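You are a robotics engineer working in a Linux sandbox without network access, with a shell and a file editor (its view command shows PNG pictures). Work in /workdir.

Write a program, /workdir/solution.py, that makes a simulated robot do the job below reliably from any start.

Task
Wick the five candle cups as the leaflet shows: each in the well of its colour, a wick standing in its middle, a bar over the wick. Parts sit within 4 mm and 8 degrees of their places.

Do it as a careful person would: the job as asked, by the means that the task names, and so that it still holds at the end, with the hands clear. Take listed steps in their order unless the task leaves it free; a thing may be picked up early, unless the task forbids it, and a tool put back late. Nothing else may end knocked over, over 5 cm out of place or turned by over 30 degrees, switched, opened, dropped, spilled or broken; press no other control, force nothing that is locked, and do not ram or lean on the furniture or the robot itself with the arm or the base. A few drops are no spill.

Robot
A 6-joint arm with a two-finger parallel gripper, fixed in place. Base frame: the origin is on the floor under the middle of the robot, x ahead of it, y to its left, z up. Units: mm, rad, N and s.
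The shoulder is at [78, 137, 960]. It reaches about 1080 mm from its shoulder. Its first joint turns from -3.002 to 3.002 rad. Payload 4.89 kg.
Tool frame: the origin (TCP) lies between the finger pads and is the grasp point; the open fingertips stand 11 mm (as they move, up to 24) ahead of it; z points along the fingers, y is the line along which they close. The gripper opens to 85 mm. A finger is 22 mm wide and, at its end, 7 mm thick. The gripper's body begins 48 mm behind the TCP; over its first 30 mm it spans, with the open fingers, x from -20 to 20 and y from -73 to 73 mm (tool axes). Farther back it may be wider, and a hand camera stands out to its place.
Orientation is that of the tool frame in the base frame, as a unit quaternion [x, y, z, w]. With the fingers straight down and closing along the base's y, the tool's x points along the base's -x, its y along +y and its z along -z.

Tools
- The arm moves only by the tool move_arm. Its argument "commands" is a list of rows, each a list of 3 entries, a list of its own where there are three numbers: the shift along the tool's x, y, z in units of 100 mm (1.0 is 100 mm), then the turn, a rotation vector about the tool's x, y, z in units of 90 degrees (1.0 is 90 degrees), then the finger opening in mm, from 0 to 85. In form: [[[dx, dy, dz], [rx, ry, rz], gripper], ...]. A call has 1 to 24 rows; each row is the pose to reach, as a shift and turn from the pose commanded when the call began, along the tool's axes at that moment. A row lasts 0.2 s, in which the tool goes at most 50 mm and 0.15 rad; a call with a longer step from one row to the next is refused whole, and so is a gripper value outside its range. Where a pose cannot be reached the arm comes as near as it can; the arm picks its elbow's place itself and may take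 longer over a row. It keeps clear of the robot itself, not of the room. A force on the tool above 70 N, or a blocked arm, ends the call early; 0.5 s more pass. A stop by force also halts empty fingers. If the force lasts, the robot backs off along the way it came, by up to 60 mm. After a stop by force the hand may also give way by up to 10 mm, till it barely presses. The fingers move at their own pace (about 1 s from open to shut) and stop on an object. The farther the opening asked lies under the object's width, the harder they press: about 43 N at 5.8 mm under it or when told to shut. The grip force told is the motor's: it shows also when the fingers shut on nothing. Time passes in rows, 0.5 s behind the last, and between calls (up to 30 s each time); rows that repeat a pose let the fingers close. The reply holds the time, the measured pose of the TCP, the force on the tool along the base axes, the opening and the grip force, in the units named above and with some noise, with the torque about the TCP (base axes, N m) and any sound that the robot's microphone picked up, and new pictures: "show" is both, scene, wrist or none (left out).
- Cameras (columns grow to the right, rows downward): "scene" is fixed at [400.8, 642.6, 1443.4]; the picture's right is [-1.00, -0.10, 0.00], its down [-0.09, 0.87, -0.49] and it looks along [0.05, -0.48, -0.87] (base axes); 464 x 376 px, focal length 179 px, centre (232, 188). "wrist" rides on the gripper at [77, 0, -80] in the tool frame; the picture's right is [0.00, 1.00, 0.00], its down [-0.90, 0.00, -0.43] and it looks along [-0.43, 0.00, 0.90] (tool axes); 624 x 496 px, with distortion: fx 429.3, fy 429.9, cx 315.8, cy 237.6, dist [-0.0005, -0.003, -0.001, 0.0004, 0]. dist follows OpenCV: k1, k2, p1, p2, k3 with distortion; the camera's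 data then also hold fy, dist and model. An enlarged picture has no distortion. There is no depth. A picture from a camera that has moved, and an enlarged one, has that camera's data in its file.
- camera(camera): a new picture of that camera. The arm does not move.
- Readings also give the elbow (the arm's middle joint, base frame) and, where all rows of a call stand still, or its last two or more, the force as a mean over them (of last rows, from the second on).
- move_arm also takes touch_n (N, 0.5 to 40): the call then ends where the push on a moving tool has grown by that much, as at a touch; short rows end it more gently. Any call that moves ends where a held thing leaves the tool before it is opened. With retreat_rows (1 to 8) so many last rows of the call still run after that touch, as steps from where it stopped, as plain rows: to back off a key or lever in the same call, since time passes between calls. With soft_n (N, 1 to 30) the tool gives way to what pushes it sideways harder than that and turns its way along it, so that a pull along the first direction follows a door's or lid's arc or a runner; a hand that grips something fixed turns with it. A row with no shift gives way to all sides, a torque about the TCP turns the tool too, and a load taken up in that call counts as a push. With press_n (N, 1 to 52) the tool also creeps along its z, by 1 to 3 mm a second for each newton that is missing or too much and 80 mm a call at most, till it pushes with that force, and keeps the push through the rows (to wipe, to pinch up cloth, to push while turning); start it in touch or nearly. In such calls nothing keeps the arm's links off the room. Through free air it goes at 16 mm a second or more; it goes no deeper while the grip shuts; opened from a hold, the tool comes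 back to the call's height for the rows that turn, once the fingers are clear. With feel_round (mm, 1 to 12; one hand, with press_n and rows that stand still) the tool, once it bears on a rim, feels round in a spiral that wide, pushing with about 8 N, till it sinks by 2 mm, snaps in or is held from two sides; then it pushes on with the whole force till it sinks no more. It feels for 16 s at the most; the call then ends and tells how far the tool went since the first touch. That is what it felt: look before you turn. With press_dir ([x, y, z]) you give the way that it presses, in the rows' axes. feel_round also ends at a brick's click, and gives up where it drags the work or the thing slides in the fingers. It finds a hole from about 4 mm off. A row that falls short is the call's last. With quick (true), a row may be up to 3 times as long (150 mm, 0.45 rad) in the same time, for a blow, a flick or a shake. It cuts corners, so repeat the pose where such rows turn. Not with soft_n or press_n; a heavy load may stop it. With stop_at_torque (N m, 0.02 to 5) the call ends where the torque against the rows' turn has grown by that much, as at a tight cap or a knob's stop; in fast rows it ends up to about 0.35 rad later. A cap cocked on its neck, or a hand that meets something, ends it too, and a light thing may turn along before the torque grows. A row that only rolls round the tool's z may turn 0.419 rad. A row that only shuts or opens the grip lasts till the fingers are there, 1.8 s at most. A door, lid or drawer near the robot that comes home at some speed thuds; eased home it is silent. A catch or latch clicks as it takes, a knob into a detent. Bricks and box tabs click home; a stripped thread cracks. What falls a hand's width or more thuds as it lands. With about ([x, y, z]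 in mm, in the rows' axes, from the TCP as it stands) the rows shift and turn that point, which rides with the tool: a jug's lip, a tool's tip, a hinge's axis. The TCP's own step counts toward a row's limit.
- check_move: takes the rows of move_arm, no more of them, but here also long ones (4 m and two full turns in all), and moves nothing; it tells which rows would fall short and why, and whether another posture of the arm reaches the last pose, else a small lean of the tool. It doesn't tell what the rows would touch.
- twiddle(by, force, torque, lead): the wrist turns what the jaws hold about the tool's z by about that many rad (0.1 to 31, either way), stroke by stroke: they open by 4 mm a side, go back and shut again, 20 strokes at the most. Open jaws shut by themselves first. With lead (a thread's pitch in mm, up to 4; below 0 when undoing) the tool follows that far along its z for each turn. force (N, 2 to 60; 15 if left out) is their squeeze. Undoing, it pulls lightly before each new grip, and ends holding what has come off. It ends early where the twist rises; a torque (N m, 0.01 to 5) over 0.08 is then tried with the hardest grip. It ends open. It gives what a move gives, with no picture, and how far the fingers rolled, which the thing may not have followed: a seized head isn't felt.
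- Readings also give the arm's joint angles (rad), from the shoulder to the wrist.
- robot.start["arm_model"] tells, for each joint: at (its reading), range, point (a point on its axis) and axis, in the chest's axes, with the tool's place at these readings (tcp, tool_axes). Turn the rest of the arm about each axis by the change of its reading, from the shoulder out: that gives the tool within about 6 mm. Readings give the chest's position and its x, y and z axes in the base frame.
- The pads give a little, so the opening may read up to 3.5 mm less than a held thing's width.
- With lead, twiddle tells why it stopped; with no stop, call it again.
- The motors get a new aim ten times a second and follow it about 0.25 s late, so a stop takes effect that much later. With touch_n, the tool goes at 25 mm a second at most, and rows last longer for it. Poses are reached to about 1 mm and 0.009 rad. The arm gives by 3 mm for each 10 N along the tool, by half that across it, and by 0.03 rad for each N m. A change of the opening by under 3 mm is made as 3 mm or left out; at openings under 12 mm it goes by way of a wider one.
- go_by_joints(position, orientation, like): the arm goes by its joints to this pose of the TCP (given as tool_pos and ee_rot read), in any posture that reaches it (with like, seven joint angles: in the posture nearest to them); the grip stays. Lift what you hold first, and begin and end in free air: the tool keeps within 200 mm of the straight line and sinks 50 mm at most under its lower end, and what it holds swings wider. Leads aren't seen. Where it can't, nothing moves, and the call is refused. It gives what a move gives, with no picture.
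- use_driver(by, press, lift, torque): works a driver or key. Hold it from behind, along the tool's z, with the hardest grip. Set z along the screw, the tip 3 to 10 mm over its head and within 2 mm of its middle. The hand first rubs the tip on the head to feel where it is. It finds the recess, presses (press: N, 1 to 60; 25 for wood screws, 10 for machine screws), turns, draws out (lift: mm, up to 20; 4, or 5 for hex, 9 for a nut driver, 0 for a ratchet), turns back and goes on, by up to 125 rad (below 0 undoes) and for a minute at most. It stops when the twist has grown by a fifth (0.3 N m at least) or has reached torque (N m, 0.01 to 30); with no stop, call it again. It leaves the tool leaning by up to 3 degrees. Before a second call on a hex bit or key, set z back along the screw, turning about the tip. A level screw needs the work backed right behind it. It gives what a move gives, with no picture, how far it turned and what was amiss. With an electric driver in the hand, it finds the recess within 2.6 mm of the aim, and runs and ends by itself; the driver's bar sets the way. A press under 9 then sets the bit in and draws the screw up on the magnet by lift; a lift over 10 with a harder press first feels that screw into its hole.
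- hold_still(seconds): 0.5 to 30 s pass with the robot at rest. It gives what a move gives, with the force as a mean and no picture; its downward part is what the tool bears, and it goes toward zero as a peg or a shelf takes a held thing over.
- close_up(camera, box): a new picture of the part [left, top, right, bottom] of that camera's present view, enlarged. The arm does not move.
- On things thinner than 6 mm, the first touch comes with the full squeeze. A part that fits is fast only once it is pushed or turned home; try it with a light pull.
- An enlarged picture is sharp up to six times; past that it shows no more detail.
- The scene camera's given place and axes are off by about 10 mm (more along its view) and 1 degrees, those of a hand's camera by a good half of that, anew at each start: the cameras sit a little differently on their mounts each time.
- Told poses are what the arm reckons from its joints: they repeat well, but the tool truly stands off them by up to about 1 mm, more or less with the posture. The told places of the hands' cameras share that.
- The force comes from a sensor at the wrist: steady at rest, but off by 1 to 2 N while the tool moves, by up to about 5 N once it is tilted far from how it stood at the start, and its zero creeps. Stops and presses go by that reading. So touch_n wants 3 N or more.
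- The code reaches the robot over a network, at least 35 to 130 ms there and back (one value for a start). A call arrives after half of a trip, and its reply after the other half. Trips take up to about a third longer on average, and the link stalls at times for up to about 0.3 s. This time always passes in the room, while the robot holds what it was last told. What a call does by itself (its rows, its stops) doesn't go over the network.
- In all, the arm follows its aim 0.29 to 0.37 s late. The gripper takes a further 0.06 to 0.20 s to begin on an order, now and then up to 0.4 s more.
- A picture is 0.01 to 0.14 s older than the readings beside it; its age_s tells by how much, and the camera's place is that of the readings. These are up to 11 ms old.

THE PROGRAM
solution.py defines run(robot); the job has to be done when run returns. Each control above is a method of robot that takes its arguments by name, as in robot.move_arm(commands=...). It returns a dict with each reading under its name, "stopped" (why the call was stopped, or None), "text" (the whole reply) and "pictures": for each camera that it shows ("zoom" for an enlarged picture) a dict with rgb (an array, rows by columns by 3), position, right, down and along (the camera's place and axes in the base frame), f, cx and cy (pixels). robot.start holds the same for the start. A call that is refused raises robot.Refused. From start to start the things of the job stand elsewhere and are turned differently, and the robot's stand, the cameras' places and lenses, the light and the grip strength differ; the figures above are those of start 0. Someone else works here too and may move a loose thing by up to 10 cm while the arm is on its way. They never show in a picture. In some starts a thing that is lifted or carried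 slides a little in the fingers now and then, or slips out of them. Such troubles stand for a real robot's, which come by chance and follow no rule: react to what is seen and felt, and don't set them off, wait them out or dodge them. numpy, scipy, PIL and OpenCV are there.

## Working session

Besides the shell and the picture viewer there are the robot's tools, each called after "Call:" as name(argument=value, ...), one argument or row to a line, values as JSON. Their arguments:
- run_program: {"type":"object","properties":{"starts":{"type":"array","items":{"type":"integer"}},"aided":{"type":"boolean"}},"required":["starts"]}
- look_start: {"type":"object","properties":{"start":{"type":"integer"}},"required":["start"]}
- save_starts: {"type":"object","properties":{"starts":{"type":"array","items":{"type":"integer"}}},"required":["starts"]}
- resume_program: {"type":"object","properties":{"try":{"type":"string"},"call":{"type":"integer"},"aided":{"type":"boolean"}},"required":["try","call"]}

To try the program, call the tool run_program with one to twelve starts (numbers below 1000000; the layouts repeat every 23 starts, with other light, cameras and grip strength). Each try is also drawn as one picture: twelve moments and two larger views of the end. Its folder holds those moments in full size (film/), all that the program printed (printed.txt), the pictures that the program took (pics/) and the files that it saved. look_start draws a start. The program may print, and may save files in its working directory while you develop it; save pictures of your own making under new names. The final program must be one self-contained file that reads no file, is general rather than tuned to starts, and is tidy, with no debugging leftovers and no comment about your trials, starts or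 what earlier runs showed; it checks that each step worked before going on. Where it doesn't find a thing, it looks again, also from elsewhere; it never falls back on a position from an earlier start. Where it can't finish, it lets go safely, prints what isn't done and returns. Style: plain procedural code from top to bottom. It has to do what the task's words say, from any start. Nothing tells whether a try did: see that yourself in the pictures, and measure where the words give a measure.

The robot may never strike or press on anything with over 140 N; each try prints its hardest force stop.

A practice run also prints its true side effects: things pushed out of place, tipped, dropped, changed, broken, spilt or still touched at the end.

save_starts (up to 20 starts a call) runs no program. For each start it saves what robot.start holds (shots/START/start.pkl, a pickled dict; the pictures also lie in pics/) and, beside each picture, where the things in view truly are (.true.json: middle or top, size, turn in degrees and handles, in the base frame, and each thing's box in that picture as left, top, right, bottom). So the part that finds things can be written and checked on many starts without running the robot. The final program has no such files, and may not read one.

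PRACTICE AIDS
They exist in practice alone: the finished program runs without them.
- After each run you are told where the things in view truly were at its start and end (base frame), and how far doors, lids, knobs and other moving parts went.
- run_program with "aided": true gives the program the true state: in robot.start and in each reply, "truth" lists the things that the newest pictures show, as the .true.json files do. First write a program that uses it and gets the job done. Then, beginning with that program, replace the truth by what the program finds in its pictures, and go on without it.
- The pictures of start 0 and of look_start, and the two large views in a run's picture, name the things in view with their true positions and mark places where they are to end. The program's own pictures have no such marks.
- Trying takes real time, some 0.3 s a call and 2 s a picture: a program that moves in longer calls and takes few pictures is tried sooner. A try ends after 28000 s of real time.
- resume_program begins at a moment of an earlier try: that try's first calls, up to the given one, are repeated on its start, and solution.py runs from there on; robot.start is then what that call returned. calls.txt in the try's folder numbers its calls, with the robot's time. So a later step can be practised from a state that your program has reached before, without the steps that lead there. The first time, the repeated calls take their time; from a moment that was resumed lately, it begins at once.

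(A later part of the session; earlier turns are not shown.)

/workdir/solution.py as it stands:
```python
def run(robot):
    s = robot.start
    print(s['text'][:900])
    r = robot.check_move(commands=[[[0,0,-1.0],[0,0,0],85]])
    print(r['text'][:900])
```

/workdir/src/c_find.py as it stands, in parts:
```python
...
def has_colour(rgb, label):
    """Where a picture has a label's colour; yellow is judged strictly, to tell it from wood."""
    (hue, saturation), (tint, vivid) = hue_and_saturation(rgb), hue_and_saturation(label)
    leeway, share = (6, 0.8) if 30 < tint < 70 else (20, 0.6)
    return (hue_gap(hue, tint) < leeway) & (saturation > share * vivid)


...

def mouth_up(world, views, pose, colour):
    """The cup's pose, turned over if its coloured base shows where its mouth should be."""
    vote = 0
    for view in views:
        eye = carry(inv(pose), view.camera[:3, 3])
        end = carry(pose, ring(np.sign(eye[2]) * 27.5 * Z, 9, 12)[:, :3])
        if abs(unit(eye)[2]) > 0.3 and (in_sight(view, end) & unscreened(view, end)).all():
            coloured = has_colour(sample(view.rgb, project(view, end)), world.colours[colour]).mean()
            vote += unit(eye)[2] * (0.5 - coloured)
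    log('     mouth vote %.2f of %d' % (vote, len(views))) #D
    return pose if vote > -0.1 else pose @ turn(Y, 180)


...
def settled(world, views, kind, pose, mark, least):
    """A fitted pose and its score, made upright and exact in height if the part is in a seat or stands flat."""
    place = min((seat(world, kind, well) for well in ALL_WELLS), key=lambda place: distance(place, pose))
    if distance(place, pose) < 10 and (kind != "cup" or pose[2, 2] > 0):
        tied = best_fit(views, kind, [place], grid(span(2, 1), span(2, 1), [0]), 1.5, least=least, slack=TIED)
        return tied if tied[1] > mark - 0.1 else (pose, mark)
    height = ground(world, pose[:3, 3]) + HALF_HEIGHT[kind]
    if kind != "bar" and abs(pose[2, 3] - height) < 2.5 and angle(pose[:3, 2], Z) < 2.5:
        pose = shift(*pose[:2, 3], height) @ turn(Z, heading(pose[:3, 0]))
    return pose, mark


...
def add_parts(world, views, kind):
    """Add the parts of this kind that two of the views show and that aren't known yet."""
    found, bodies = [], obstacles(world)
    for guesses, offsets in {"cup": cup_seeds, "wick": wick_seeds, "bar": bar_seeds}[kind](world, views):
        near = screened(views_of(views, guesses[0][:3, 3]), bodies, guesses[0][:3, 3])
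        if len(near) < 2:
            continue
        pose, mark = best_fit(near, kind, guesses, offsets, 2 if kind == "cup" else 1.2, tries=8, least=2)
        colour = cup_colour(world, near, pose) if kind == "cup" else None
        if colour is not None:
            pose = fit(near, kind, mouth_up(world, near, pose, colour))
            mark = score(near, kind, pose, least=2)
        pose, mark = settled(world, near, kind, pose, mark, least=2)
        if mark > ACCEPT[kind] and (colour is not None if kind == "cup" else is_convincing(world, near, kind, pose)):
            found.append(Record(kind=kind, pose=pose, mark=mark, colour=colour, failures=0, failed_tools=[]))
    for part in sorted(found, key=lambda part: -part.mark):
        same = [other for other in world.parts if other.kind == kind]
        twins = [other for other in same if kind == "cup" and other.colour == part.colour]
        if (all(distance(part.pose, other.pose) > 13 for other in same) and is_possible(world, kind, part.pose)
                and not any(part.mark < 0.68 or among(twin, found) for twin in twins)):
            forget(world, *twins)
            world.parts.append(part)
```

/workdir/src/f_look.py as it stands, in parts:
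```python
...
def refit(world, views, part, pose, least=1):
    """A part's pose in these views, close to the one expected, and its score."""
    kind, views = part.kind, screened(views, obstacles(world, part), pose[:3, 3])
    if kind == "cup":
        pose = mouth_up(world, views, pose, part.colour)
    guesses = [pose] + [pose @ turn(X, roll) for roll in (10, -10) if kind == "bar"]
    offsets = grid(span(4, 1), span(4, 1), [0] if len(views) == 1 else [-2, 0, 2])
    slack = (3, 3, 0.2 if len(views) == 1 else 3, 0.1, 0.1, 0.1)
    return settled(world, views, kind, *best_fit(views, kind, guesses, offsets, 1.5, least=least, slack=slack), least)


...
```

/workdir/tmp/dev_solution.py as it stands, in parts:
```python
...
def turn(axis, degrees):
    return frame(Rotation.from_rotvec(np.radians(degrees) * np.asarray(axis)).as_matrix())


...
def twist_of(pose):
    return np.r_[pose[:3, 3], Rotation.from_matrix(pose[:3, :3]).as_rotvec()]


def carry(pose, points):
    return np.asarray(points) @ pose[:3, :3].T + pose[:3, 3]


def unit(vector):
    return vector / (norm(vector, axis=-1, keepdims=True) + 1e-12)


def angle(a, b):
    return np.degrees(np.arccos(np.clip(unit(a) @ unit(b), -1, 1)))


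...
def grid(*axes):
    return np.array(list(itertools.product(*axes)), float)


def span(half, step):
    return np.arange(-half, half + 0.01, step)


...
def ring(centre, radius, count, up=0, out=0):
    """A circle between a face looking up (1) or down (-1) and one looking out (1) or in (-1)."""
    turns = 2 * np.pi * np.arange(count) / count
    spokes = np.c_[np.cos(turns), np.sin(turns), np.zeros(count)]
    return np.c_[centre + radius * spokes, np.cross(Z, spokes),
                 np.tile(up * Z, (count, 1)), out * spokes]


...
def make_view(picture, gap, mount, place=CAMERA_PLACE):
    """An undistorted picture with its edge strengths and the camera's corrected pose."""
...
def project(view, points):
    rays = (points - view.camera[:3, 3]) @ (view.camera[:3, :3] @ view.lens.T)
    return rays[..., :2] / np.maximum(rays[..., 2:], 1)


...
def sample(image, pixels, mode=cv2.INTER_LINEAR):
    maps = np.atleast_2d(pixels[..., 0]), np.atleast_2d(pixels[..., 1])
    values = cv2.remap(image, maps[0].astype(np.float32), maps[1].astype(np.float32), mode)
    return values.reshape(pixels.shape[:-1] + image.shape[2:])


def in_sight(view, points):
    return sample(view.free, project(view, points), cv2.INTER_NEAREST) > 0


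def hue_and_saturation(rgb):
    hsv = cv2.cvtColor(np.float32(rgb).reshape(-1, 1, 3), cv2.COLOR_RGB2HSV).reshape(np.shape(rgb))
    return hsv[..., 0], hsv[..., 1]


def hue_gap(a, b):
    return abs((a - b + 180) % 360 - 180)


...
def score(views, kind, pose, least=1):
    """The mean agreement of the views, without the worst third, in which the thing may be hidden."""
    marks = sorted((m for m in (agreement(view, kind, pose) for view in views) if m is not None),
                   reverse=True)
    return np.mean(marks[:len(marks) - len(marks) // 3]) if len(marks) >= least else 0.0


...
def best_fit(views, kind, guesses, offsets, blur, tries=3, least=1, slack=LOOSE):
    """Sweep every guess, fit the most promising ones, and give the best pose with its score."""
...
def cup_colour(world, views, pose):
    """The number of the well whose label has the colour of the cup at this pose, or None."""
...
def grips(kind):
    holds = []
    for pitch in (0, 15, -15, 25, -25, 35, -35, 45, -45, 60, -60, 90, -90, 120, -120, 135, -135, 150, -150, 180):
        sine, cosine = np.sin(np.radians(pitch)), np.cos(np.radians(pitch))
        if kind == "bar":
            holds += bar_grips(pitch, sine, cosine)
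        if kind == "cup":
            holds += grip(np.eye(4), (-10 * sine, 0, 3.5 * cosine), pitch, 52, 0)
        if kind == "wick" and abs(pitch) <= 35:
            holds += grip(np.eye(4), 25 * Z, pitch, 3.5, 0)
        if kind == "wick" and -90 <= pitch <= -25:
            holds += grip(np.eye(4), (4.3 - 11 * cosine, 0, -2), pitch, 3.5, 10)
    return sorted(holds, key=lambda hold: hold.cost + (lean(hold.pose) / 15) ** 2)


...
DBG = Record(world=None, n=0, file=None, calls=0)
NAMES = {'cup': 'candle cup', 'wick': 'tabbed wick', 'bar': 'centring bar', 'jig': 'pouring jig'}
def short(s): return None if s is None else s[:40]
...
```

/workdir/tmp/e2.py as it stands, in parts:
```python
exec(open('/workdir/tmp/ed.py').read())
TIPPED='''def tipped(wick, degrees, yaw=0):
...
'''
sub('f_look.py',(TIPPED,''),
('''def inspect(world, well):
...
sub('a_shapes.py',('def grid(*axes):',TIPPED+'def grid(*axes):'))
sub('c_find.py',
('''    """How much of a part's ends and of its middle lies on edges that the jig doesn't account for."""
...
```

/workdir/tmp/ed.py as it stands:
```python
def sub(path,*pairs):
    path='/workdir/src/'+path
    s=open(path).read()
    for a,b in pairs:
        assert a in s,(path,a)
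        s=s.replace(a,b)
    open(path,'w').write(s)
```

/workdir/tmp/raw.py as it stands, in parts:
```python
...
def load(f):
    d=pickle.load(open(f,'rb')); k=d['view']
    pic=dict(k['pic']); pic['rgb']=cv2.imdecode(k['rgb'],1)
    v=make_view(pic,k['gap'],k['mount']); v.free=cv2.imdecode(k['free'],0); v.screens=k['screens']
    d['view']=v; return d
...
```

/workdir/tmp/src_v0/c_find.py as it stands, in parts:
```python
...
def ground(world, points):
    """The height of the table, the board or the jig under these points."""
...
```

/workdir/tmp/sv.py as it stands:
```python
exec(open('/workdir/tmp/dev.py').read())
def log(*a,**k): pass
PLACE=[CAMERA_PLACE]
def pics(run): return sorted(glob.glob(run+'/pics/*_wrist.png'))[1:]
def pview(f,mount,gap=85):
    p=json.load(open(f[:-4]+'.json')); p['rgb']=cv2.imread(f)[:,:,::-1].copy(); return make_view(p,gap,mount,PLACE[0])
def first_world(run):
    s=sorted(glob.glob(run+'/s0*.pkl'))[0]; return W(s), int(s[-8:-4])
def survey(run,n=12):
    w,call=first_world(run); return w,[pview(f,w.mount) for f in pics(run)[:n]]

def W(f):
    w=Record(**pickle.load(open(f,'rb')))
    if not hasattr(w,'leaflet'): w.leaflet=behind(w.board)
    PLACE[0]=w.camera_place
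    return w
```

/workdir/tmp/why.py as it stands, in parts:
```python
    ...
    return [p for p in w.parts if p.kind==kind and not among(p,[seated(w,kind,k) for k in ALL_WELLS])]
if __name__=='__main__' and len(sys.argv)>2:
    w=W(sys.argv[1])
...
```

```bash
cd /workdir && cp tmp/dev_solution.py solution.py; grep -v ' stock \|in cup\|   well' runs/021_start20/log.txt | cut -c1-150 | awk '/STOP/{c++} c>=1' | grep -v 'parts:\|hold cup\|jig jig\|grip missed\|put missed\|left cup' | head -70
```

```text
  20    79s STOP staged in row 3: the held thing left the tool [63.0, 446.2, 918.4] 66.4
  20    81s TROUBLE [ 63.1 445.6 918.6] staged in row 3: the held thing left the tool
  25    91s      mouth vote 1.23 of 3
  25    91s      mouth vote 1.21 of 3
  25    91s      mouth vote 0.70 of 2
  25    91s      mouth vote 0.00 of 3
  26    91s SHORT rm can: row 5 (row 5: the arm would meet the robot's body; short by 4.0 mm and 0.035 rad) [59.4, 379.9, 979.5]
  27    98s      mouth vote 0.32 of 2
  27    98s pick cup [-26.  398.3 766.4] tilt 89 -> well 0 0 cost 49 grip 52/70 lean 47
  29   109s      mouth vote 0.00 of 1
  29   109s     pick cup mark 0.83 d [-0.3 -0.8  0.1] rot [-0.4  1.5 -0. ] vs truth [ 0.7 -1.5  0.5] tilt 91/90
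  42   137s      mouth vote -0.33 of 1
  43   139s      mouth vote -0.66 of 2
  46   147s      mouth vote 0.82 of 2
  46   147s      mouth vote 0.79 of 2
  46   147s      mouth vote 1.37 of 3
  46   147s INSPECT 0
  49   158s      mouth vote 1.45 of 3
  49   158s pick cup [126.6 522.5 777. ] tilt 0 -> well 1 1 cost 0 grip 52/70 lean 0
  50   160s      mouth vote 0.43 of 1
  50   160s     pick cup mark 0.82 d [-0.4 -0.3  0. ] rot [ 0.  0. -0.] vs truth [ 0.2 -0.8  1. ] tilt 0/0
  58   177s      mouth vote 0.45 of 1
  58   177s pick cup [ 46.1 638.6 777. ] tilt 0 -> well 2 2 cost 0 grip 52/70 lean 0
  59   180s      mouth vote 0.43 of 1
  59   180s     pick cup mark 0.69 d [ 0.2 -0.4  0. ] rot [ 0.  0. -0.] vs truth [ 0.3 -0.8  1. ] tilt 0/0
  67   197s      mouth vote 0.45 of 1
  67   197s pick cup [ 45.7 543.7 777. ] tilt 0 -> well 3 3 cost 0 grip 52/70 lean 0
  68   201s      mouth vote 0.43 of 1
  68   201s     pick cup mark 0.80 d [-0.6 -0.2  0. ] rot [0. 0. 0.] vs truth [ 0.1 -0.5  1. ] tilt 0/0
  71   205s STOP staged in row 3: the held thing left the tool [85.1, 557.3, 913.5] 66.4
  71   207s TROUBLE [ 84.9 556.9 913.6] staged in row 3: the held thing left the tool
  76   218s      mouth vote 0.31 of 2
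  76   218s      mouth vote -0.31 of 2
  76   218s      mouth vote 1.39 of 3
  76   218s pick cup [ 46.6 540.5 777. ] tilt 0 -> well 3 3 cost 0 grip 52/70 lean 0
  77   221s      mouth vote 0.43 of 1
  77   221s     pick cup mark 0.78 d [-0.4 -0.   0. ] rot [0. 0. 0.] vs truth [ 0.2 -0.5  1. ] tilt 0/0
  85   239s      mouth vote 0.45 of 1
  85   239s pick cup [380.4 513.3 777. ] tilt 0 -> well 4 4 cost 0 grip 52/70 lean 0
  86   242s      mouth vote 0.43 of 1
  86   242s     pick cup mark 0.76 d [-0.1 -0.2  0. ] rot [ 0.  0. -0.] vs truth [ 0.3 -0.9  1. ] tilt 0/0
  94   258s      mouth vote 0.45 of 1
  94   258s pick cup [262.9 692.3 789.5] tilt 177 -> well 0 None cost 41 grip 52/70 lean 43
  95   263s      mouth vote -0.25 of 1
  95   263s     pick cup mark 0.49 d [-1.9 -0.9  0.5] rot [   0.  -178.1   -3.6] vs truth [-0.  -0.6  0. ] tilt 0/180
  95   263s TROUBLE [269.8 690.8 855.6] a cup lies the other way round
  99   272s INSPECT 0
 102   282s      mouth vote -1.44 of 3
 102   282s      mouth vote 1.30 of 3
 102   282s pick cup [261.4 691.7 789.5] tilt 179 -> well 0 None cost 42 grip 52/70 lean 45
 104   290s      mouth vote -0.23 of 1
 104   290s     pick cup mark 0.50 d [1.3 1.3 0.5] rot [  -0.  -179.5   -0.9] vs truth [1.6 0.9 0.1] tilt 0/180
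 104   290s TROUBLE [256.2 685.3 853.5] a cup lies the other way round
 108   299s      mouth vote -1.37 of 3
 108   299s      mouth vote 1.43 of 3
 108   299s      mouth vote 0.70 of 2
 108   299s      mouth vote 1.31 of 3
 108   299s      mouth vote -1.37 of 3
 108   299s      mouth vote 1.21 of 3
 108   299s INSPECT 0
 111   312s      mouth vote -1.44 of 3
 111   312s      mouth vote 1.47 of 3
 111   312s      mouth vote 1.23 of 3
 111   312s      mouth vote 1.30 of 3
 111   312s pick cup [261.5 691.5 789.5] tilt 179 -> well 0 None cost 42 grip 52/70 lean 45
 113   322s      mouth vote -0.23 of 1
 113   322s     pick cup mark 0.48 d [1.  1.  0.6] rot [   0.  -179.6   -1. ] vs truth [1.5 0.5 0.1] tilt 0/180
 113   322s TROUBLE [255.8 685.3 853.1] a cup lies the other way round
 117   331s      mouth vote -1.37 of 3
 117   331s      mouth vote 1.43 of 3
```

```bash
cd /workdir && python - <<'EOF'
import cv2,numpy as np,glob
r='runs/021_start20/'
a=cv2.imread(r+'d0025_stock.jpg')
print(sorted(glob.glob(r+'d00[2-4]*.jpg'))[:14])
b=np.hstack([cv2.imread(r+f) for f in ('d0029_pick_cup.jpg','d0095_pick_cup.jpg',sorted(glob.glob(r+'d003*_hold_cup.jpg'))[0][len(r):])])
cv2.imwrite('tmp/x1.png',np.vstack([a,b]))
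EOF
sed -n '/^  29 /,/^  49 /p' runs/021_start20/log.txt | cut -c1-200 | grep -v stock
```

```text
['runs/021_start20/d0025_stock.jpg', 'runs/021_start20/d0029_pick_cup.jpg', 'runs/021_start20/d0033_hold_cup.jpg', 'runs/021_start20/d0033_jig_jig.jpg', 'runs/021_start20/d0037_hold_cup.jpg', 'runs/021_start20/d0037_jig_jig.jpg', 'runs/021_start20/d0042_left_cup.jpg', 'runs/021_start20/d0043_left_cup.jpg', 'runs/021_start20/d0046_stock.jpg', 'runs/021_start20/d0049_stock.jpg']
  29   109s      mouth vote 0.00 of 1
  29   109s     pick cup mark 0.83 d [-0.3 -0.8  0.1] rot [-0.4  1.5 -0. ] vs truth [ 0.7 -1.5  0.5] tilt 91/90
  31   115s   grip missed -0.1 gap 51.6 force 23 None
  33   122s     hold cup mark 0.71 d [ 0.2 -0.2  0.4] rot [-1.  -1.3 -0. ] vs truth [-0.3 -1.5  0.6] tilt 2/179
  33   122s     jig jig mark 0.87 d [-0.5  0.6  0. ] rot [0.  0.  0.1] vs truth [ 0.2 -0.1 12.5] tilt 0/0
  35   125s   put missed 12.1 off [0.1 0.1] force [1.9, 1.6, 0.0] stopped in row 2: the force on the tool 
  37   128s     hold cup mark 0.72 d [-0.3  2.3 -1.2] rot [ 1.  -3.6 -0. ] vs truth [ 0.1  2.1 -0.5] tilt 4/172
  37   128s     jig jig mark 0.85 d [-0.6  0.8  0. ] rot [0.  0.  0.1] vs truth [ 0.1  0.1 12.5] tilt 0/0
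  39   132s   put missed 0.8 off [0.2 0.3] force [2.2, 1.6, 1.0] stopped in row 2: the force on the tool 
  42   137s      mouth vote -0.33 of 1
  42   137s     left cup mark 0.69 d [-0.8  0.1 -0.1] rot [  0.  179.5   1.7] vs truth [-0.1 -0.4 -0.1] tilt 179/180
  43   139s      mouth vote -0.66 of 2
  43   139s     left cup mark 0.66 d [-0.8  0.6 -0.5] rot [  0.  179.9   1.9] vs truth [-0.1  0.  -0.5] tilt 179/180
  46   147s      mouth vote 0.82 of 2
  46   147s      mouth vote 0.79 of 2
  46   147s      mouth vote 1.37 of 3
  46   147s parts: c1(126,522,777 t0 0.88) c3(45,543,777 t0 0.84) c4(380,513,777 t0 0.77) c2(46,638,777 t0 0.73) w(645,456,789 t0 0.81) w(572,376,746 t95 0.81) w(615,511,789 t0 0.80) w(705,456,789 t0 
  46   147s INSPECT 0
  49   158s      mouth vote 1.45 of 3
```

View /workdir/tmp/x1.png

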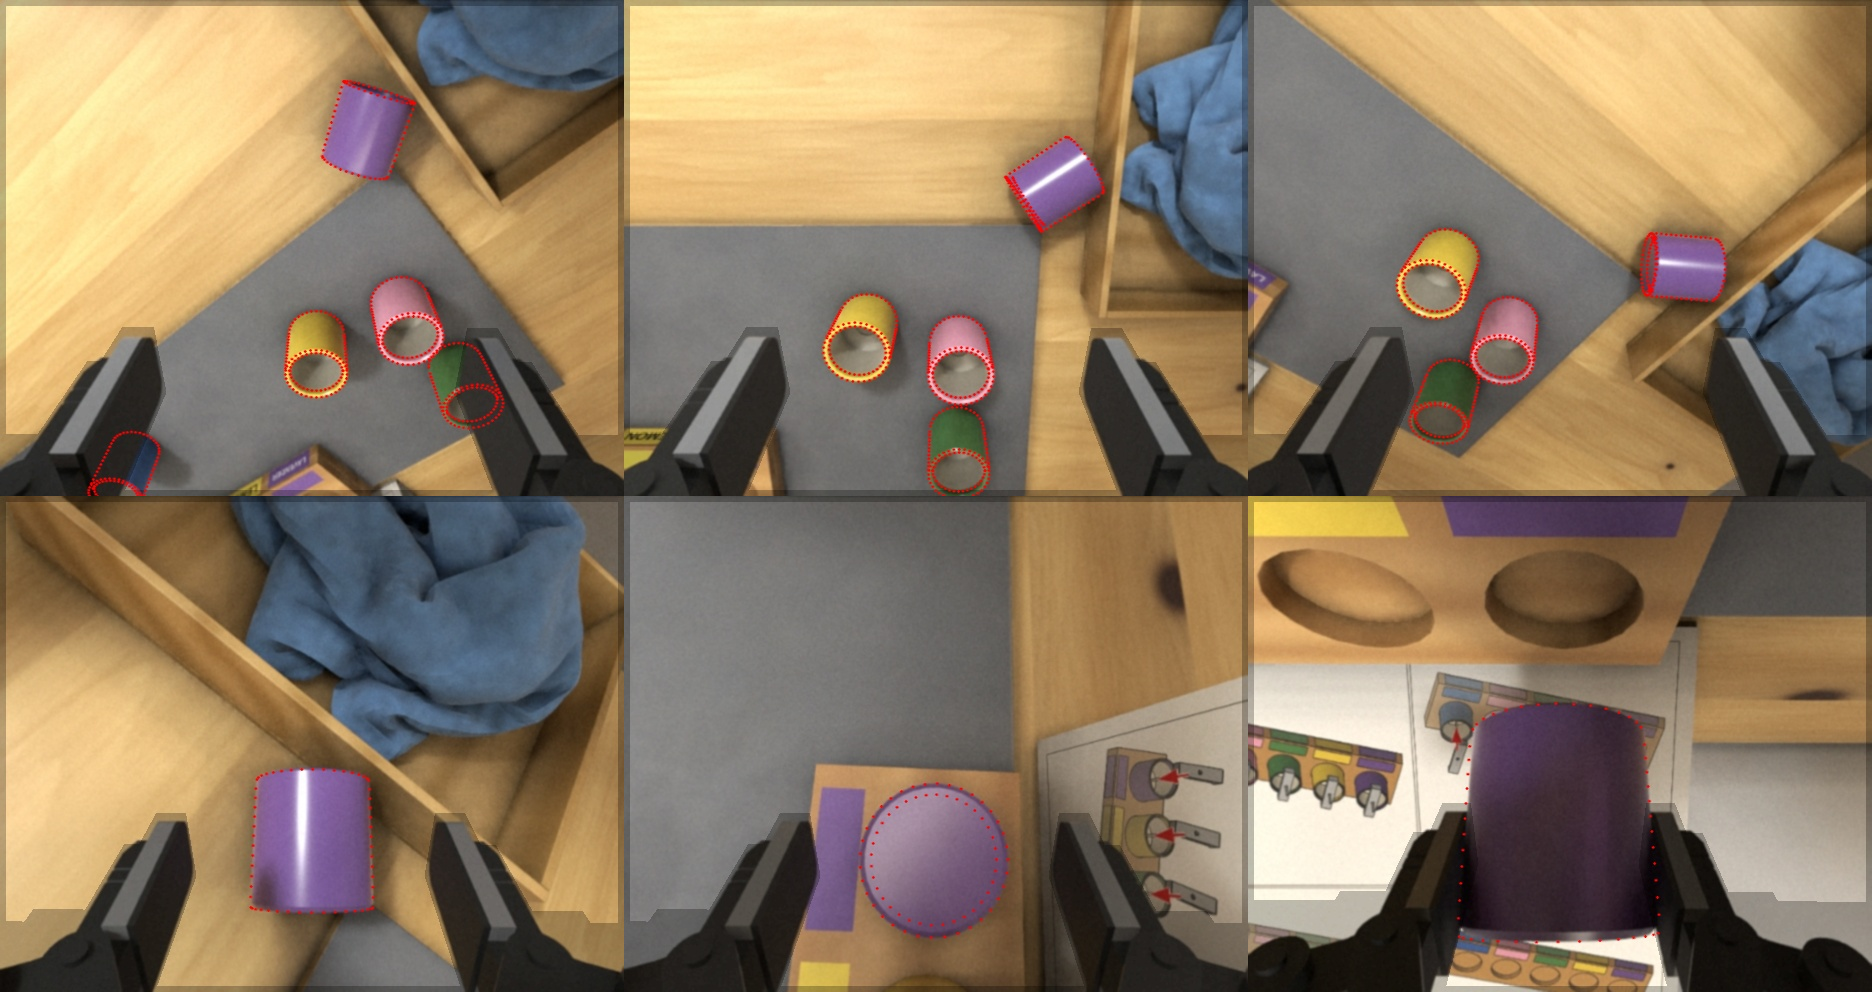

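```bash
cd /workdir && cat tmp/dev.py | head -40; cat > tmp/t51.py <<'EOF'
exec(open('/workdir/tmp/sv.py').read())
# end-disc colours from the saved single views with truth
rows=[]
for run in sorted(glob.glob('runs/0[12][0-9]_start*')):
    ss=sorted(glob.glob(run+'/s0*.pkl'))
    if not ss: continue
    try: w=W(ss[0])
    except Exception: continue
    if not hasattr(w,'colours'): continue
    for f in sorted(glob.glob(run+'/d*_pick_cup.pkl')+glob.glob(run+'/d*_left_cup.pkl')):
        d=pickle.load(open(f,'rb'))
        v=d['view']
        if 'pic' not in v: continue
        p=dict(v['pic']); p['rgb']=cv2.imdecode(v['rgb'],1)
        view=make_view(p,v['gap'],v['mount'],v.get('place',CAMERA_PLACE))
        pose=d['pose']
        eye=carry(inv(pose),view.camera[:3,3])
        end=carry(pose,ring(np.sign(eye[2])*27.5*Z,9,12)[:,:3])
        if abs(unit(eye)[2])<0.3 or not in_sight(view,end).all(): continue
        col=cup_colour(w,[view],pose)
        if col is None: continue
        c=np.median(sample(view.rgb,project(view,end)),axis=0)
        T=[t for t in d['truth'] or [] if t['name']=='candle cup']
        tilt=min(T,key=lambda t:norm(pose[:3,3]-t['centre'])).get('tilt') if T else None
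        rows.append((f,c,w.colours[col],tilt,angle(pose[:3,2],Z)))
pickle.dump(rows,open('tmp/ends.pkl','wb')); print(len(rows))
EOF
time python tmp/t51.py
```

```text
import sys,glob,pickle,time,json
import numpy as np, cv2
for f in sorted(glob.glob('/workdir/src/[a-z]_*.py')): exec(compile(open(f).read(),f,'exec'))
np.set_printoptions(precision=1,suppress=True,linewidth=170)
def toolof(o): return frame(Rotation.from_quat(o['ee_rot']).as_matrix(),o['tool_pos'])
def vof(o,mount=np.eye(4)): return make_view(o['pictures']['wrist'],o['finger_gap'],mount)
def overlay(v,items,sc=1,crop=None):
    im=np.uint8(np.clip(v.rgb,0,255))[:,:,::-1].copy(); im[v.free==0]=im[v.free==0]//4*3
    im=cv2.resize(im,None,fx=sc,fy=sc,interpolation=cv2.INTER_CUBIC)
    for kind,pose in items:
        for u in drawn(v,kind,pose)[1]:
            if abs(u).max()<2000: cv2.circle(im,tuple(np.int32(((u+.5)*sc-.5)*16)),int(16*(1 if sc>1 else .7)),(0,0,255),-1,cv2.LINE_AA,4)
    if crop:
        c=np.int32(project(v,crop[0][:3,3])*sc); im=cv2.getRectSubPix(im,(crop[1],crop[1]),(float(c[0]),float(c[1])))
    return im
def sheet(ims,cols,out='/workdir/tmp/x1.png'):
    ims=list(ims)
    while len(ims)%cols: ims.append(np.zeros_like(ims[0]))
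    cv2.imwrite(out,np.vstack([np.hstack(ims[k:k+cols]) for k in range(0,len(ims),cols)]))
443
real	0m15.986s
user	0m14.481s
sys	0m1.765s
```

```bash
cd /workdir && cat > tmp/t52.py <<'EOF'
exec(open('/workdir/tmp/sv.py').read())
rows=pickle.load(open('tmp/ends.pkl','rb'))
import collections
G=collections.defaultdict(list)
def chroma(c): return c/np.mean(c)-1
for f,c,L,tt,tilt in rows:
    (h,s),(H,S)=hue_and_saturation(c),hue_and_saturation(L)
    t=chroma(c)@chroma(L)/(chroma(L)@chroma(L))
    G[int(round(float(H)/30))*30].append((t,float(h),float(s),float(S),c.mean(),tt,round(tilt),f[5:]))
for k in sorted(G):
    a=sorted(G[k]); T=np.array([r[:5] for r in a])
    print(k,len(a),'t pct',np.percentile(T[:,0],[0,10,50,90]).round(2).tolist(),'hue',np.percentile(T[:,1],[5,50,95]),'sat',np.percentile(T[:,2],[5,50,95]).round(2).tolist(),'label sat',np.percentile(T[:,3],[0,50,100]).round(2).tolist())
    for r in a[::-1][:14 if k in (270,) else 6]: print('     t %.2f h %.0f s %.2f S %.2f v %.0f'%r[:5],*r[5:])
EOF
python tmp/t52.py
```

```text
30 26 t pct [0.17, 0.21, 0.25, 0.32] hue [32.9 36.3 40.3] sat [0.17, 0.23, 0.29] label sat [0.69, 0.69, 0.71]
     t 0.36 h 35 s 0.31 S 0.69 v 60 None 0 017_start98/d0034_left_cup.pkl
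     t 0.33 h 33 s 0.30 S 0.70 v 68 None 0 015_start66/d0031_left_cup.pkl
     t 0.32 h 34 s 0.28 S 0.70 v 74 None 0 017_start66/d0033_left_cup.pkl
     t 0.31 h 36 s 0.29 S 0.71 v 60 None 0 017_start88/d0043_left_cup.pkl
     t 0.30 h 33 s 0.27 S 0.70 v 56 0 0 021_start14/d0061_left_cup.pkl
     t 0.28 h 36 s 0.25 S 0.69 v 62 0 0 019_start4/d0052_left_cup.pkl
60 64 t pct [0.1, 0.15, 0.2, 0.27] hue [34.1 39.4 49.3] sat [0.12, 0.17, 0.26] label sat [0.63, 0.66, 0.69]
     t 0.46 h 39 s 0.37 S 0.67 v 38 None 15 017_start46/d0031_pick_cup.pkl
     t 0.45 h 38 s 0.37 S 0.68 v 44 None 15 015_start46/d0025_pick_cup.pkl
     t 0.36 h 35 s 0.30 S 0.67 v 48 0 0 019_start3/d0044_pick_cup.pkl
     t 0.32 h 37 s 0.26 S 0.65 v 86 None 0 017_start68/d0033_left_cup.pkl
     t 0.28 h 39 s 0.24 S 0.67 v 59 0 0 019_start2/d0060_left_cup.pkl
     t 0.27 h 42 s 0.23 S 0.68 v 79 None 0 015_start46/d0032_left_cup.pkl
90 63 t pct [0.09, 0.15, 0.2, 0.27] hue [33.5 38.5 44.6] sat [0.15, 0.2, 0.29] label sat [0.4, 0.43, 0.45]
     t 0.31 h 33 s 0.30 S 0.43 v 73 None 0 015_start66/d0039_left_cup.pkl
     t 0.30 h 33 s 0.30 S 0.43 v 72 None 0 017_start66/d0042_left_cup.pkl
     t 0.30 h 36 s 0.29 S 0.45 v 52 None 0 017_start88/d0052_left_cup.pkl
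     t 0.28 h 36 s 0.28 S 0.42 v 55 0 0 021_start14/d0075_left_cup.pkl
     t 0.27 h 37 s 0.28 S 0.43 v 108 None 0 017_start68/d0042_left_cup.pkl
     t 0.27 h 37 s 0.29 S 0.43 v 94 None 0 015_start68/d0039_left_cup.pkl
120 18 t pct [0.08, 0.09, 0.12, 0.15] hue [36.9 44.5 60.5] sat [0.08, 0.14, 0.17] label sat [0.38, 0.39, 0.42]
     t 0.16 h 48 s 0.16 S 0.42 v 121 None 0 015_start63/d0033_pick_cup.pkl
     t 0.16 h 45 s 0.17 S 0.41 v 88 0 0 021_start7/d0057_left_cup.pkl
     t 0.14 h 60 s 0.11 S 0.38 v 72 0 0 019_start5/d0046_left_cup.pkl
     t 0.14 h 43 s 0.16 S 0.42 v 100 None 0 015_start63/d0040_left_cup.pkl
     t 0.14 h 48 s 0.14 S 0.39 v 100 None 0 017_start89/d0043_left_cup.pkl
     t 0.14 h 44 s 0.14 S 0.41 v 89 0 0 019_start13/d0044_pick_cup.pkl
210 86 t pct [-0.53, -0.41, -0.29, -0.14] hue [ 32.4  38.9 178.5] sat [0.1, 0.19, 0.27] label sat [0.47, 0.5, 0.55]
     t 0.79 h 219 s 0.39 S 0.47 v 90 None 0 017_start88/d0080_left_cup.pkl
     t 0.67 h 220 s 0.35 S 0.48 v 93 None 176 020_start88/d0042_pick_cup.pkl
     t 0.45 h 222 s 0.25 S 0.48 v 112 None 0 020_start88/d0033_pick_cup.pkl
     t 0.44 h 225 s 0.24 S 0.48 v 102 None 0 020_start88/d0025_pick_cup.pkl
     t 0.43 h 225 s 0.24 S 0.48 v 101 None 0 020_start88/d0017_pick_cup.pkl
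     t -0.09 h 57 s 0.07 S 0.55 v 132 0 0 019_start5/d0070_pick_cup.pkl
270 58 t pct [-0.33, -0.28, -0.21, 0.35] hue [ 33.3  41.9 307.9] sat [0.1, 0.17, 0.23] label sat [0.34, 0.36, 0.38]
     t 0.89 h 280 s 0.33 S 0.36 v 106 180 179 021_start20/d0042_left_cup.pkl
     t 0.63 h 295 s 0.24 S 0.36 v 90 180 179 021_start20/d0043_left_cup.pkl
     t 0.45 h 304 s 0.18 S 0.36 v 123 180 0 021_start20/d0095_pick_cup.pkl
     t 0.38 h 308 s 0.16 S 0.36 v 143 180 0 021_start20/d0140_pick_cup.pkl
     t 0.37 h 310 s 0.16 S 0.36 v 126 180 0 021_start20/d0113_pick_cup.pkl
     t 0.36 h 304 s 0.15 S 0.36 v 141 180 0 021_start20/d0104_pick_cup.pkl
     t 0.35 h 308 s 0.15 S 0.36 v 142 180 0 021_start20/d0122_pick_cup.pkl
     t 0.32 h 315 s 0.15 S 0.36 v 149 180 0 021_start20/d0131_pick_cup.pkl
     t -0.13 h 33 s 0.12 S 0.38 v 103 None 0 015_start53/d0017_pick_cup.pkl
     t -0.15 h 60 s 0.06 S 0.37 v 113 0 0 019_start5/d0017_pick_cup.pkl
     t -0.15 h 34 s 0.15 S 0.37 v 104 90 92 019_start3/d0030_pick_cup.pkl
     t -0.15 h 36 s 0.14 S 0.37 v 94 0 0 019_start3/d0017_pick_cup.pkl
     t -0.15 h 34 s 0.16 S 0.37 v 109 None 0 015_start55/d0022_pick_cup.pkl
     t -0.16 h 41 s 0.12 S 0.38 v 124 0 0 021_start9/d0029_pick_cup.pkl
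300 39 t pct [-0.32, -0.22, -0.19, -0.12] hue [33.7 36.5 40.2] sat [0.19, 0.23, 0.3] label sat [0.3, 0.33, 0.34]
     t -0.11 h 35 s 0.19 S 0.32 v 61 0 0 021_start14/d0026_pick_cup.pkl
     t -0.11 h 33 s 0.22 S 0.34 v 110 None 17 015_start66/d0016_pick_cup.pkl
     t -0.11 h 36 s 0.27 S 0.30 v 60 None 0 017_start88/d0017_pick_cup.pkl
     t -0.12 h 35 s 0.29 S 0.30 v 50 None 0 017_start88/d0034_left_cup.pkl
     t -0.13 h 37 s 0.26 S 0.30 v 60 None 0 017_start88/d0026_pick_cup.pkl
     t -0.13 h 34 s 0.25 S 0.34 v 106 None 17 017_start66/d0016_pick_cup.pkl
330 15 t pct [0.06, 0.11, 0.24, 0.4] hue [27.3 39.3 52.2] sat [0.08, 0.14, 0.28] label sat [0.26, 0.27, 0.3]
     t 1.37 h 14 s 0.38 S 0.26 v 40 90 90 019_start5/d0059_pick_cup.pkl
     t 0.44 h 39 s 0.24 S 0.26 v 32 90 90 019_start5/d0082_pick_cup.pkl
     t 0.33 h 39 s 0.19 S 0.28 v 86 0 0 021_start18/d0085_left_cup.pkl
     t 0.32 h 39 s 0.18 S 0.26 v 74 0 0 019_start5/d0091_left_cup.pkl
     t 0.31 h 37 s 0.16 S 0.28 v 82 0 0 021_start9/d0067_left_cup.pkl
     t 0.30 h 34 s 0.16 S 0.30 v 88 None 0 015_start53/d0048_left_cup.pkl
360 74 t pct [0.22, 0.27, 0.38, 0.5] hue [32.1 37.  45.2] sat [0.15, 0.2, 0.29] label sat [0.28, 0.31, 0.34]
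     t 0.70 h 35 s 0.33 S 0.31 v 40 None 14 015_start46/d0041_pick_cup.pkl
     t 0.67 h 34 s 0.28 S 0.28 v 103 None 0 017_start68/d0051_left_cup.pkl
     t 0.65 h 35 s 0.28 S 0.28 v 115 None 0 015_start68/d0047_left_cup.pkl
     t 0.62 h 35 s 0.29 S 0.31 v 46 None 14 017_start46/d0049_pick_cup.pkl
     t 0.62 h 30 s 0.31 S 0.34 v 74 None 0 015_start66/d0047_left_cup.pkl
     t 0.60 h 30 s 0.30 S 0.34 v 84 None 0 017_start66/d0051_left_cup.pkl
```

```bash
cd /workdir && cat > tmp/t53.py <<'EOF'
exec(open('/workdir/tmp/sv.py').read())
def load(f):
    d=pickle.load(open(f,'rb')); v=d['view']
    p=dict(v['pic']); p['rgb']=cv2.imdecode(v['rgb'],1)
    return d,make_view(p,v['gap'],v['mount'],v.get('place',CAMERA_PLACE))
if __name__=='__main__':
  ims=[]
  for f in sorted(glob.glob('runs/02[1]_start*/d*_pick_bar.pkl')+glob.glob('runs/019_start*/d*_pick_bar.pkl')):
    d=pickle.load(open(f,'rb'))
    ch=twist_of(inv(d['before'])@d['pose'])
    if norm(ch[3:])<0.1: continue
    d,view=load(f)
    T=[t for t in d['truth'] or [] if t['name']=='centring bar']
    if not T: continue
    t=min(T,key=lambda t:norm(d['pose'][:3,3]-t['centre']))
    out=[]
    for roll,sl in ((0,0.003),(0,.1),(10,.1),(-10,.1)):
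        p,m=best_fit([view],'bar',[d['before']@turn(X,roll)],grid(span(4,1),span(4,1),[0]),1.5,slack=(3,3,.2,sl,sl,sl))
        out.append('%3.0f %.2f'%(angle(p[:3,2],Z),m))
    print(f[5:-13],'before %3.0f truth %3.0f |'%(angle(d['before'][:3,2],Z),t['tilt']),' | '.join(out))
EOF
python tmp/t53.py
```

```text
019_start1/d0192 before  10 truth   0 |  10 0.68 |   6 0.74 |   3 0.75 |   7 0.72
019_start11/d0191 before  92 truth  90 |  92 0.38 |  88 0.49 |  82 0.59 |  99 0.37
019_start11/d0192 before  82 truth  90 |  82 0.44 |  75 0.69 |  75 0.69 |  89 0.51
019_start11/d0247 before  92 truth  90 |  92 0.57 |  91 0.60 | 102 0.69 |  85 0.50
019_start13/d0202 before 102 truth  90 | 102 0.45 |  93 0.78 |  91 0.83 | 106 0.46
019_start13/d0214 before   3 truth   0 |   3 0.60 |   1 0.62 |   4 0.61 |   3 0.64
019_start17/d0203 before  20 truth   0 |  20 0.43 |   8 0.75 |   7 0.71 |  33 0.37
019_start17/d0239 before   7 truth   0 |   7 0.51 |   1 0.81 |   1 0.88 |   2 0.79
019_start2/d0231 before  12 truth   0 |  12 0.62 |  10 0.65 |  14 0.61 |   0 0.69
019_start3/d0157 before  13 truth   0 |  13 0.59 |   9 0.66 |  17 0.59 |   0 0.72
019_start5/d0177 before  12 truth   0 |  12 0.63 |   7 0.70 |  13 0.62 |   0 0.73
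019_start8/d0174 before  85 truth  73 |  85 0.31 |  74 0.56 |  96 0.31 |  73 0.58
019_start8/d0175 before  73 truth  73 |  73 0.49 |  71 0.53 |  77 0.54 |  69 0.58
019_start8/d0176 before  69 truth  73 |  69 0.50 |  72 0.59 |  76 0.62 |  71 0.57
019_start8/d0209 before  13 truth   9 |  13 0.67 |  10 0.76 |  11 0.74 |  10 0.76
021_start10/d0255 before 171 truth 180 | 171 0.74 | 179 0.91 | 179 0.91 | 178 0.91
021_start16/d0204 before   7 truth 180 |   7 0.15 |  10 0.15 |   8 0.13 |  13 0.15
021_start16/d0209 before   2 truth   0 |   2 0.55 |   2 0.57 |   4 0.62 |   6 0.57
021_start16/d0236 before  90 truth  90 |  90 0.63 |  90 0.62 | 103 0.63 |  87 0.57
021_start16/d0238 before 103 truth  90 | 103 0.43 |  92 0.83 |  94 0.80 |  92 0.82
021_start18/d0171 before  12 truth   0 |  12 0.60 |  10 0.67 |  16 0.59 |   1 0.73
021_start18/d0236 before  91 truth  90 |  91 0.61 |  91 0.62 |  87 0.56 | 103 0.68
021_start18/d0238 before 103 truth  90 | 103 0.50 |  92 0.84 |  92 0.83 | 100 0.57
021_start18/d0240 before  92 truth  90 |  92 0.63 |  91 0.64 |  89 0.61 | 104 0.72
021_start19/d0266 before  17 truth   0 |  17 0.46 |   1 0.76 |  24 0.40 |   0 0.77
021_start6/d0215 before  91 truth  90 |  91 0.65 |  90 0.67 |  83 0.52 | 101 0.73
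021_start6/d0216 before 101 truth  90 | 101 0.51 |  92 0.82 |  90 0.75 | 105 0.45
021_start6/d0217 before  92 truth  90 |  92 0.58 |  90 0.61 |  87 0.59 | 102 0.67
021_start6/d0225 before  90 truth  90 |  90 0.61 |  90 0.61 |  85 0.58 | 101 0.68
021_start6/d0226 before 101 truth  90 | 101 0.48 |  90 0.82 |  90 0.82 | 102 0.47
021_start6/d0227 before  90 truth  90 |  90 0.60 |  91 0.61 |  84 0.56 | 100 0.68
```

```bash
cd /workdir && cp -r src tmp/src_v5 && cat > tmp/e1.py <<'EOF'
exec(open('/workdir/tmp/ed.py').read())
sub('c_find.py',
('''def mouth_up(world, views, pose, colour):
    """The cup's pose, turned over if its coloured base shows where its mouth should be."""
''','''def is_lining(rgb):
    """Where a picture has the greyish beige of a cup's inside."""
    hue, saturation = hue_and_saturation(rgb)
    return (saturation < 0.12) | ((saturation < 0.42) & (hue_gap(hue, 42) < 25))


def mouth_up(views, pose):
    """The cup's pose, turned over if its coloured base shows where its mouth should be."""
'''),
('''            coloured = has_colour(sample(view.rgb, project(view, end)), world.colours[colour]).mean()
            vote += unit(eye)[2] * (0.5 - coloured)
''','''            vote += unit(eye)[2] * (is_lining(sample(view.rgb, project(view, end))).mean() - 0.5)
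'''),
('mouth_up(world, near, pose, colour)','mouth_up(near, pose)'),
('''    """A fitted pose and its score, made upright and exact in height if the part is in a seat or stands flat."""
''','''    """A fitted pose and its score, made exact if the part is in a seat, stands flat or lies square."""
'''),
('''    height = ground(world, pose[:3, 3]) + HALF_HEIGHT[kind]
    if kind != "bar" and abs(''','''    if kind == "bar":
        roll = (np.degrees(np.arctan2(pose[2, 1], pose[2, 2])) + 45) % 90 - 45
        square = fit(views, kind, pose @ turn(X, -roll), slack=(2, 2, 0.2, 0.003, 0.003, 0.003))
        return square if abs(roll) < 16 and score(views, kind, square, least) > mark - 0.11 else pose, mark
    height = ground(world, pose[:3, 3]) + HALF_HEIGHT[kind]
    if abs('''))
sub('f_look.py',('mouth_up(world, views, pose, part.colour)','mouth_up(views, pose)'))
EOF
python tmp/e1.py && cat > tmp/t54.py <<'EOF'
exec(open('/workdir/tmp/t53.py').read().split("if __name__")[0])
res=[]
for run in sorted(glob.glob('runs/021_start*')+glob.glob('runs/019_start*')):
  ss=sorted(glob.glob(run+'/s0*.pkl'))
  w=W(ss[0]); w.parts=[]
  for f in sorted(glob.glob(run+'/d*_pick_bar.pkl')):
    d,view=load(f)
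    T=[t for t in d['truth'] or [] if t['name']=='centring bar']
    if not T: continue
    t=min(T,key=lambda t:norm(d['pose'][:3,3]-t['centre']))
    p,m=refit(w,[view],Record(kind='bar'),d['before'])
    a,b=angle(d['pose'][:3,2],Z),angle(p[:3,2],Z)
    res.append((abs(a-t['tilt']),abs(b-t['tilt']),norm(d['pose'][:3,3]-t['centre']),norm(p[:3,3]-t['centre'])))
    if max(res[-1][:2])>5: print(f[5:-13],'before %3.0f truth %3.0f old %3.0f new %3.0f  %.2f'%(angle(d['before'][:3,2],Z),t['tilt'],a,b,m),np.round(res[-1][2:],1))
print(len(res),np.percentile(res,[50,90],axis=0).round(2).tolist())
EOF
python tmp/t54.py
```

```text
019_start11/d0191 before  92 truth  90 old  82 new  82  0.59 [1.3 1.3]
019_start11/d0192 before  82 truth  90 old  75 new  75  0.69 [1.7 1.7]
019_start11/d0194 before  75 truth  90 old  75 new  90  0.28 [4.3 4.6]
019_start11/d0247 before  92 truth  90 old 102 new 102  0.69 [2.6 2.6]
019_start11/d0248 before 102 truth  90 old 104 new 104  0.68 [2.5 2.5]
019_start11/d0268 before  98 truth  90 old  99 new  99  0.71 [2.3 2.3]
019_start17/d0203 before  20 truth   0 old   8 new   1  0.75 [1.8 1. ]
021_start10/d0187 before   4 truth   0 old   7 new   0  0.60 [1.  0.8]
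021_start16/d0204 before   7 truth 180 old  13 new   5  0.15 [84.6 85.2]
021_start16/d0236 before  90 truth  90 old 103 new 103  0.63 [2.7 2.7]
021_start18/d0226 before 111 truth  90 old 112 new 112  0.60 [3.3 3.3]
021_start18/d0236 before  91 truth  90 old 103 new 103  0.68 [2.8 2.8]
021_start18/d0240 before  92 truth  90 old 104 new  90  0.72 [2.7 1. ]
021_start19/d0194 before 174 truth 180 old 174 new 180  0.83 [0.9 0.6]
021_start6/d0215 before  91 truth  90 old 101 new  90  0.73 [0.9 2. ]
021_start6/d0217 before  92 truth  90 old 102 new  90  0.67 [1.  2.4]
021_start6/d0225 before  90 truth  90 old 101 new  90  0.68 [3.2 1.8]
021_start6/d0227 before  90 truth  90 old 100 new  90  0.68 [3.1 1.9]
150 [[1.41, 0.25, 1.28, 1.29], [7.8, 2.09, 2.5, 2.34]]
```

```bash
cd /workdir && cat > tmp/e1.py <<'EOF'
exec(open('/workdir/tmp/ed.py').read())
sub('c_find.py',
('''        square = fit(views, kind, pose @ turn(X, -roll), slack=(2, 2, 0.2, 0.003, 0.003, 0.003))
        return square if abs(roll) < 16 and score(views, kind, square, least) > mark - 0.11 else pose, mark
''','''        square, square_mark = best_fit(views, kind, [pose @ turn(X, -roll)], grid(span(3, 1), span(3, 1), [0]), 1.2,
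                                       least=least, slack=(2, 2, 0.2, 0.003, 0.003, 0.003))
        return square if abs(roll) < 17 and square_mark > mark - 0.13 else pose, mark
'''))
EOF
python tmp/e1.py && python tmp/t54.py
```

```text
019_start11/d0191 before  92 truth  90 old  82 new  90  0.59 [1.3 2.8]
019_start11/d0192 before  82 truth  90 old  75 new  75  0.69 [1.7 1.7]
019_start11/d0194 before  75 truth  90 old  75 new  90  0.28 [4.3 3.6]
019_start11/d0247 before  92 truth  90 old 102 new  90  0.69 [2.6 2.2]
019_start11/d0248 before 102 truth  90 old 104 new  90  0.68 [2.5 2.1]
019_start11/d0268 before  98 truth  90 old  99 new  90  0.71 [2.3 2.1]
019_start17/d0203 before  20 truth   0 old   8 new   1  0.75 [1.8 1. ]
021_start10/d0187 before   4 truth   0 old   7 new   0  0.60 [1.  0.8]
021_start16/d0204 before   7 truth 180 old  13 new   5  0.15 [84.6 85.3]
021_start16/d0236 before  90 truth  90 old 103 new  90  0.63 [2.7 1.1]
021_start18/d0226 before 111 truth  90 old 112 new 112  0.60 [3.3 3.3]
021_start18/d0236 before  91 truth  90 old 103 new  90  0.68 [2.8 1. ]
021_start18/d0240 before  92 truth  90 old 104 new  90  0.72 [2.7 1. ]
021_start19/d0194 before 174 truth 180 old 174 new 180  0.83 [0.9 0.6]
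021_start6/d0215 before  91 truth  90 old 101 new  90  0.73 [0.9 2. ]
021_start6/d0217 before  92 truth  90 old 102 new  90  0.67 [1.  2.4]
021_start6/d0225 before  90 truth  90 old 101 new  90  0.68 [3.2 1.8]
021_start6/d0227 before  90 truth  90 old 100 new  90  0.68 [3.1 1.8]
150 [[1.41, 0.2, 1.28, 1.27], [7.8, 1.25, 2.5, 2.24]]
```

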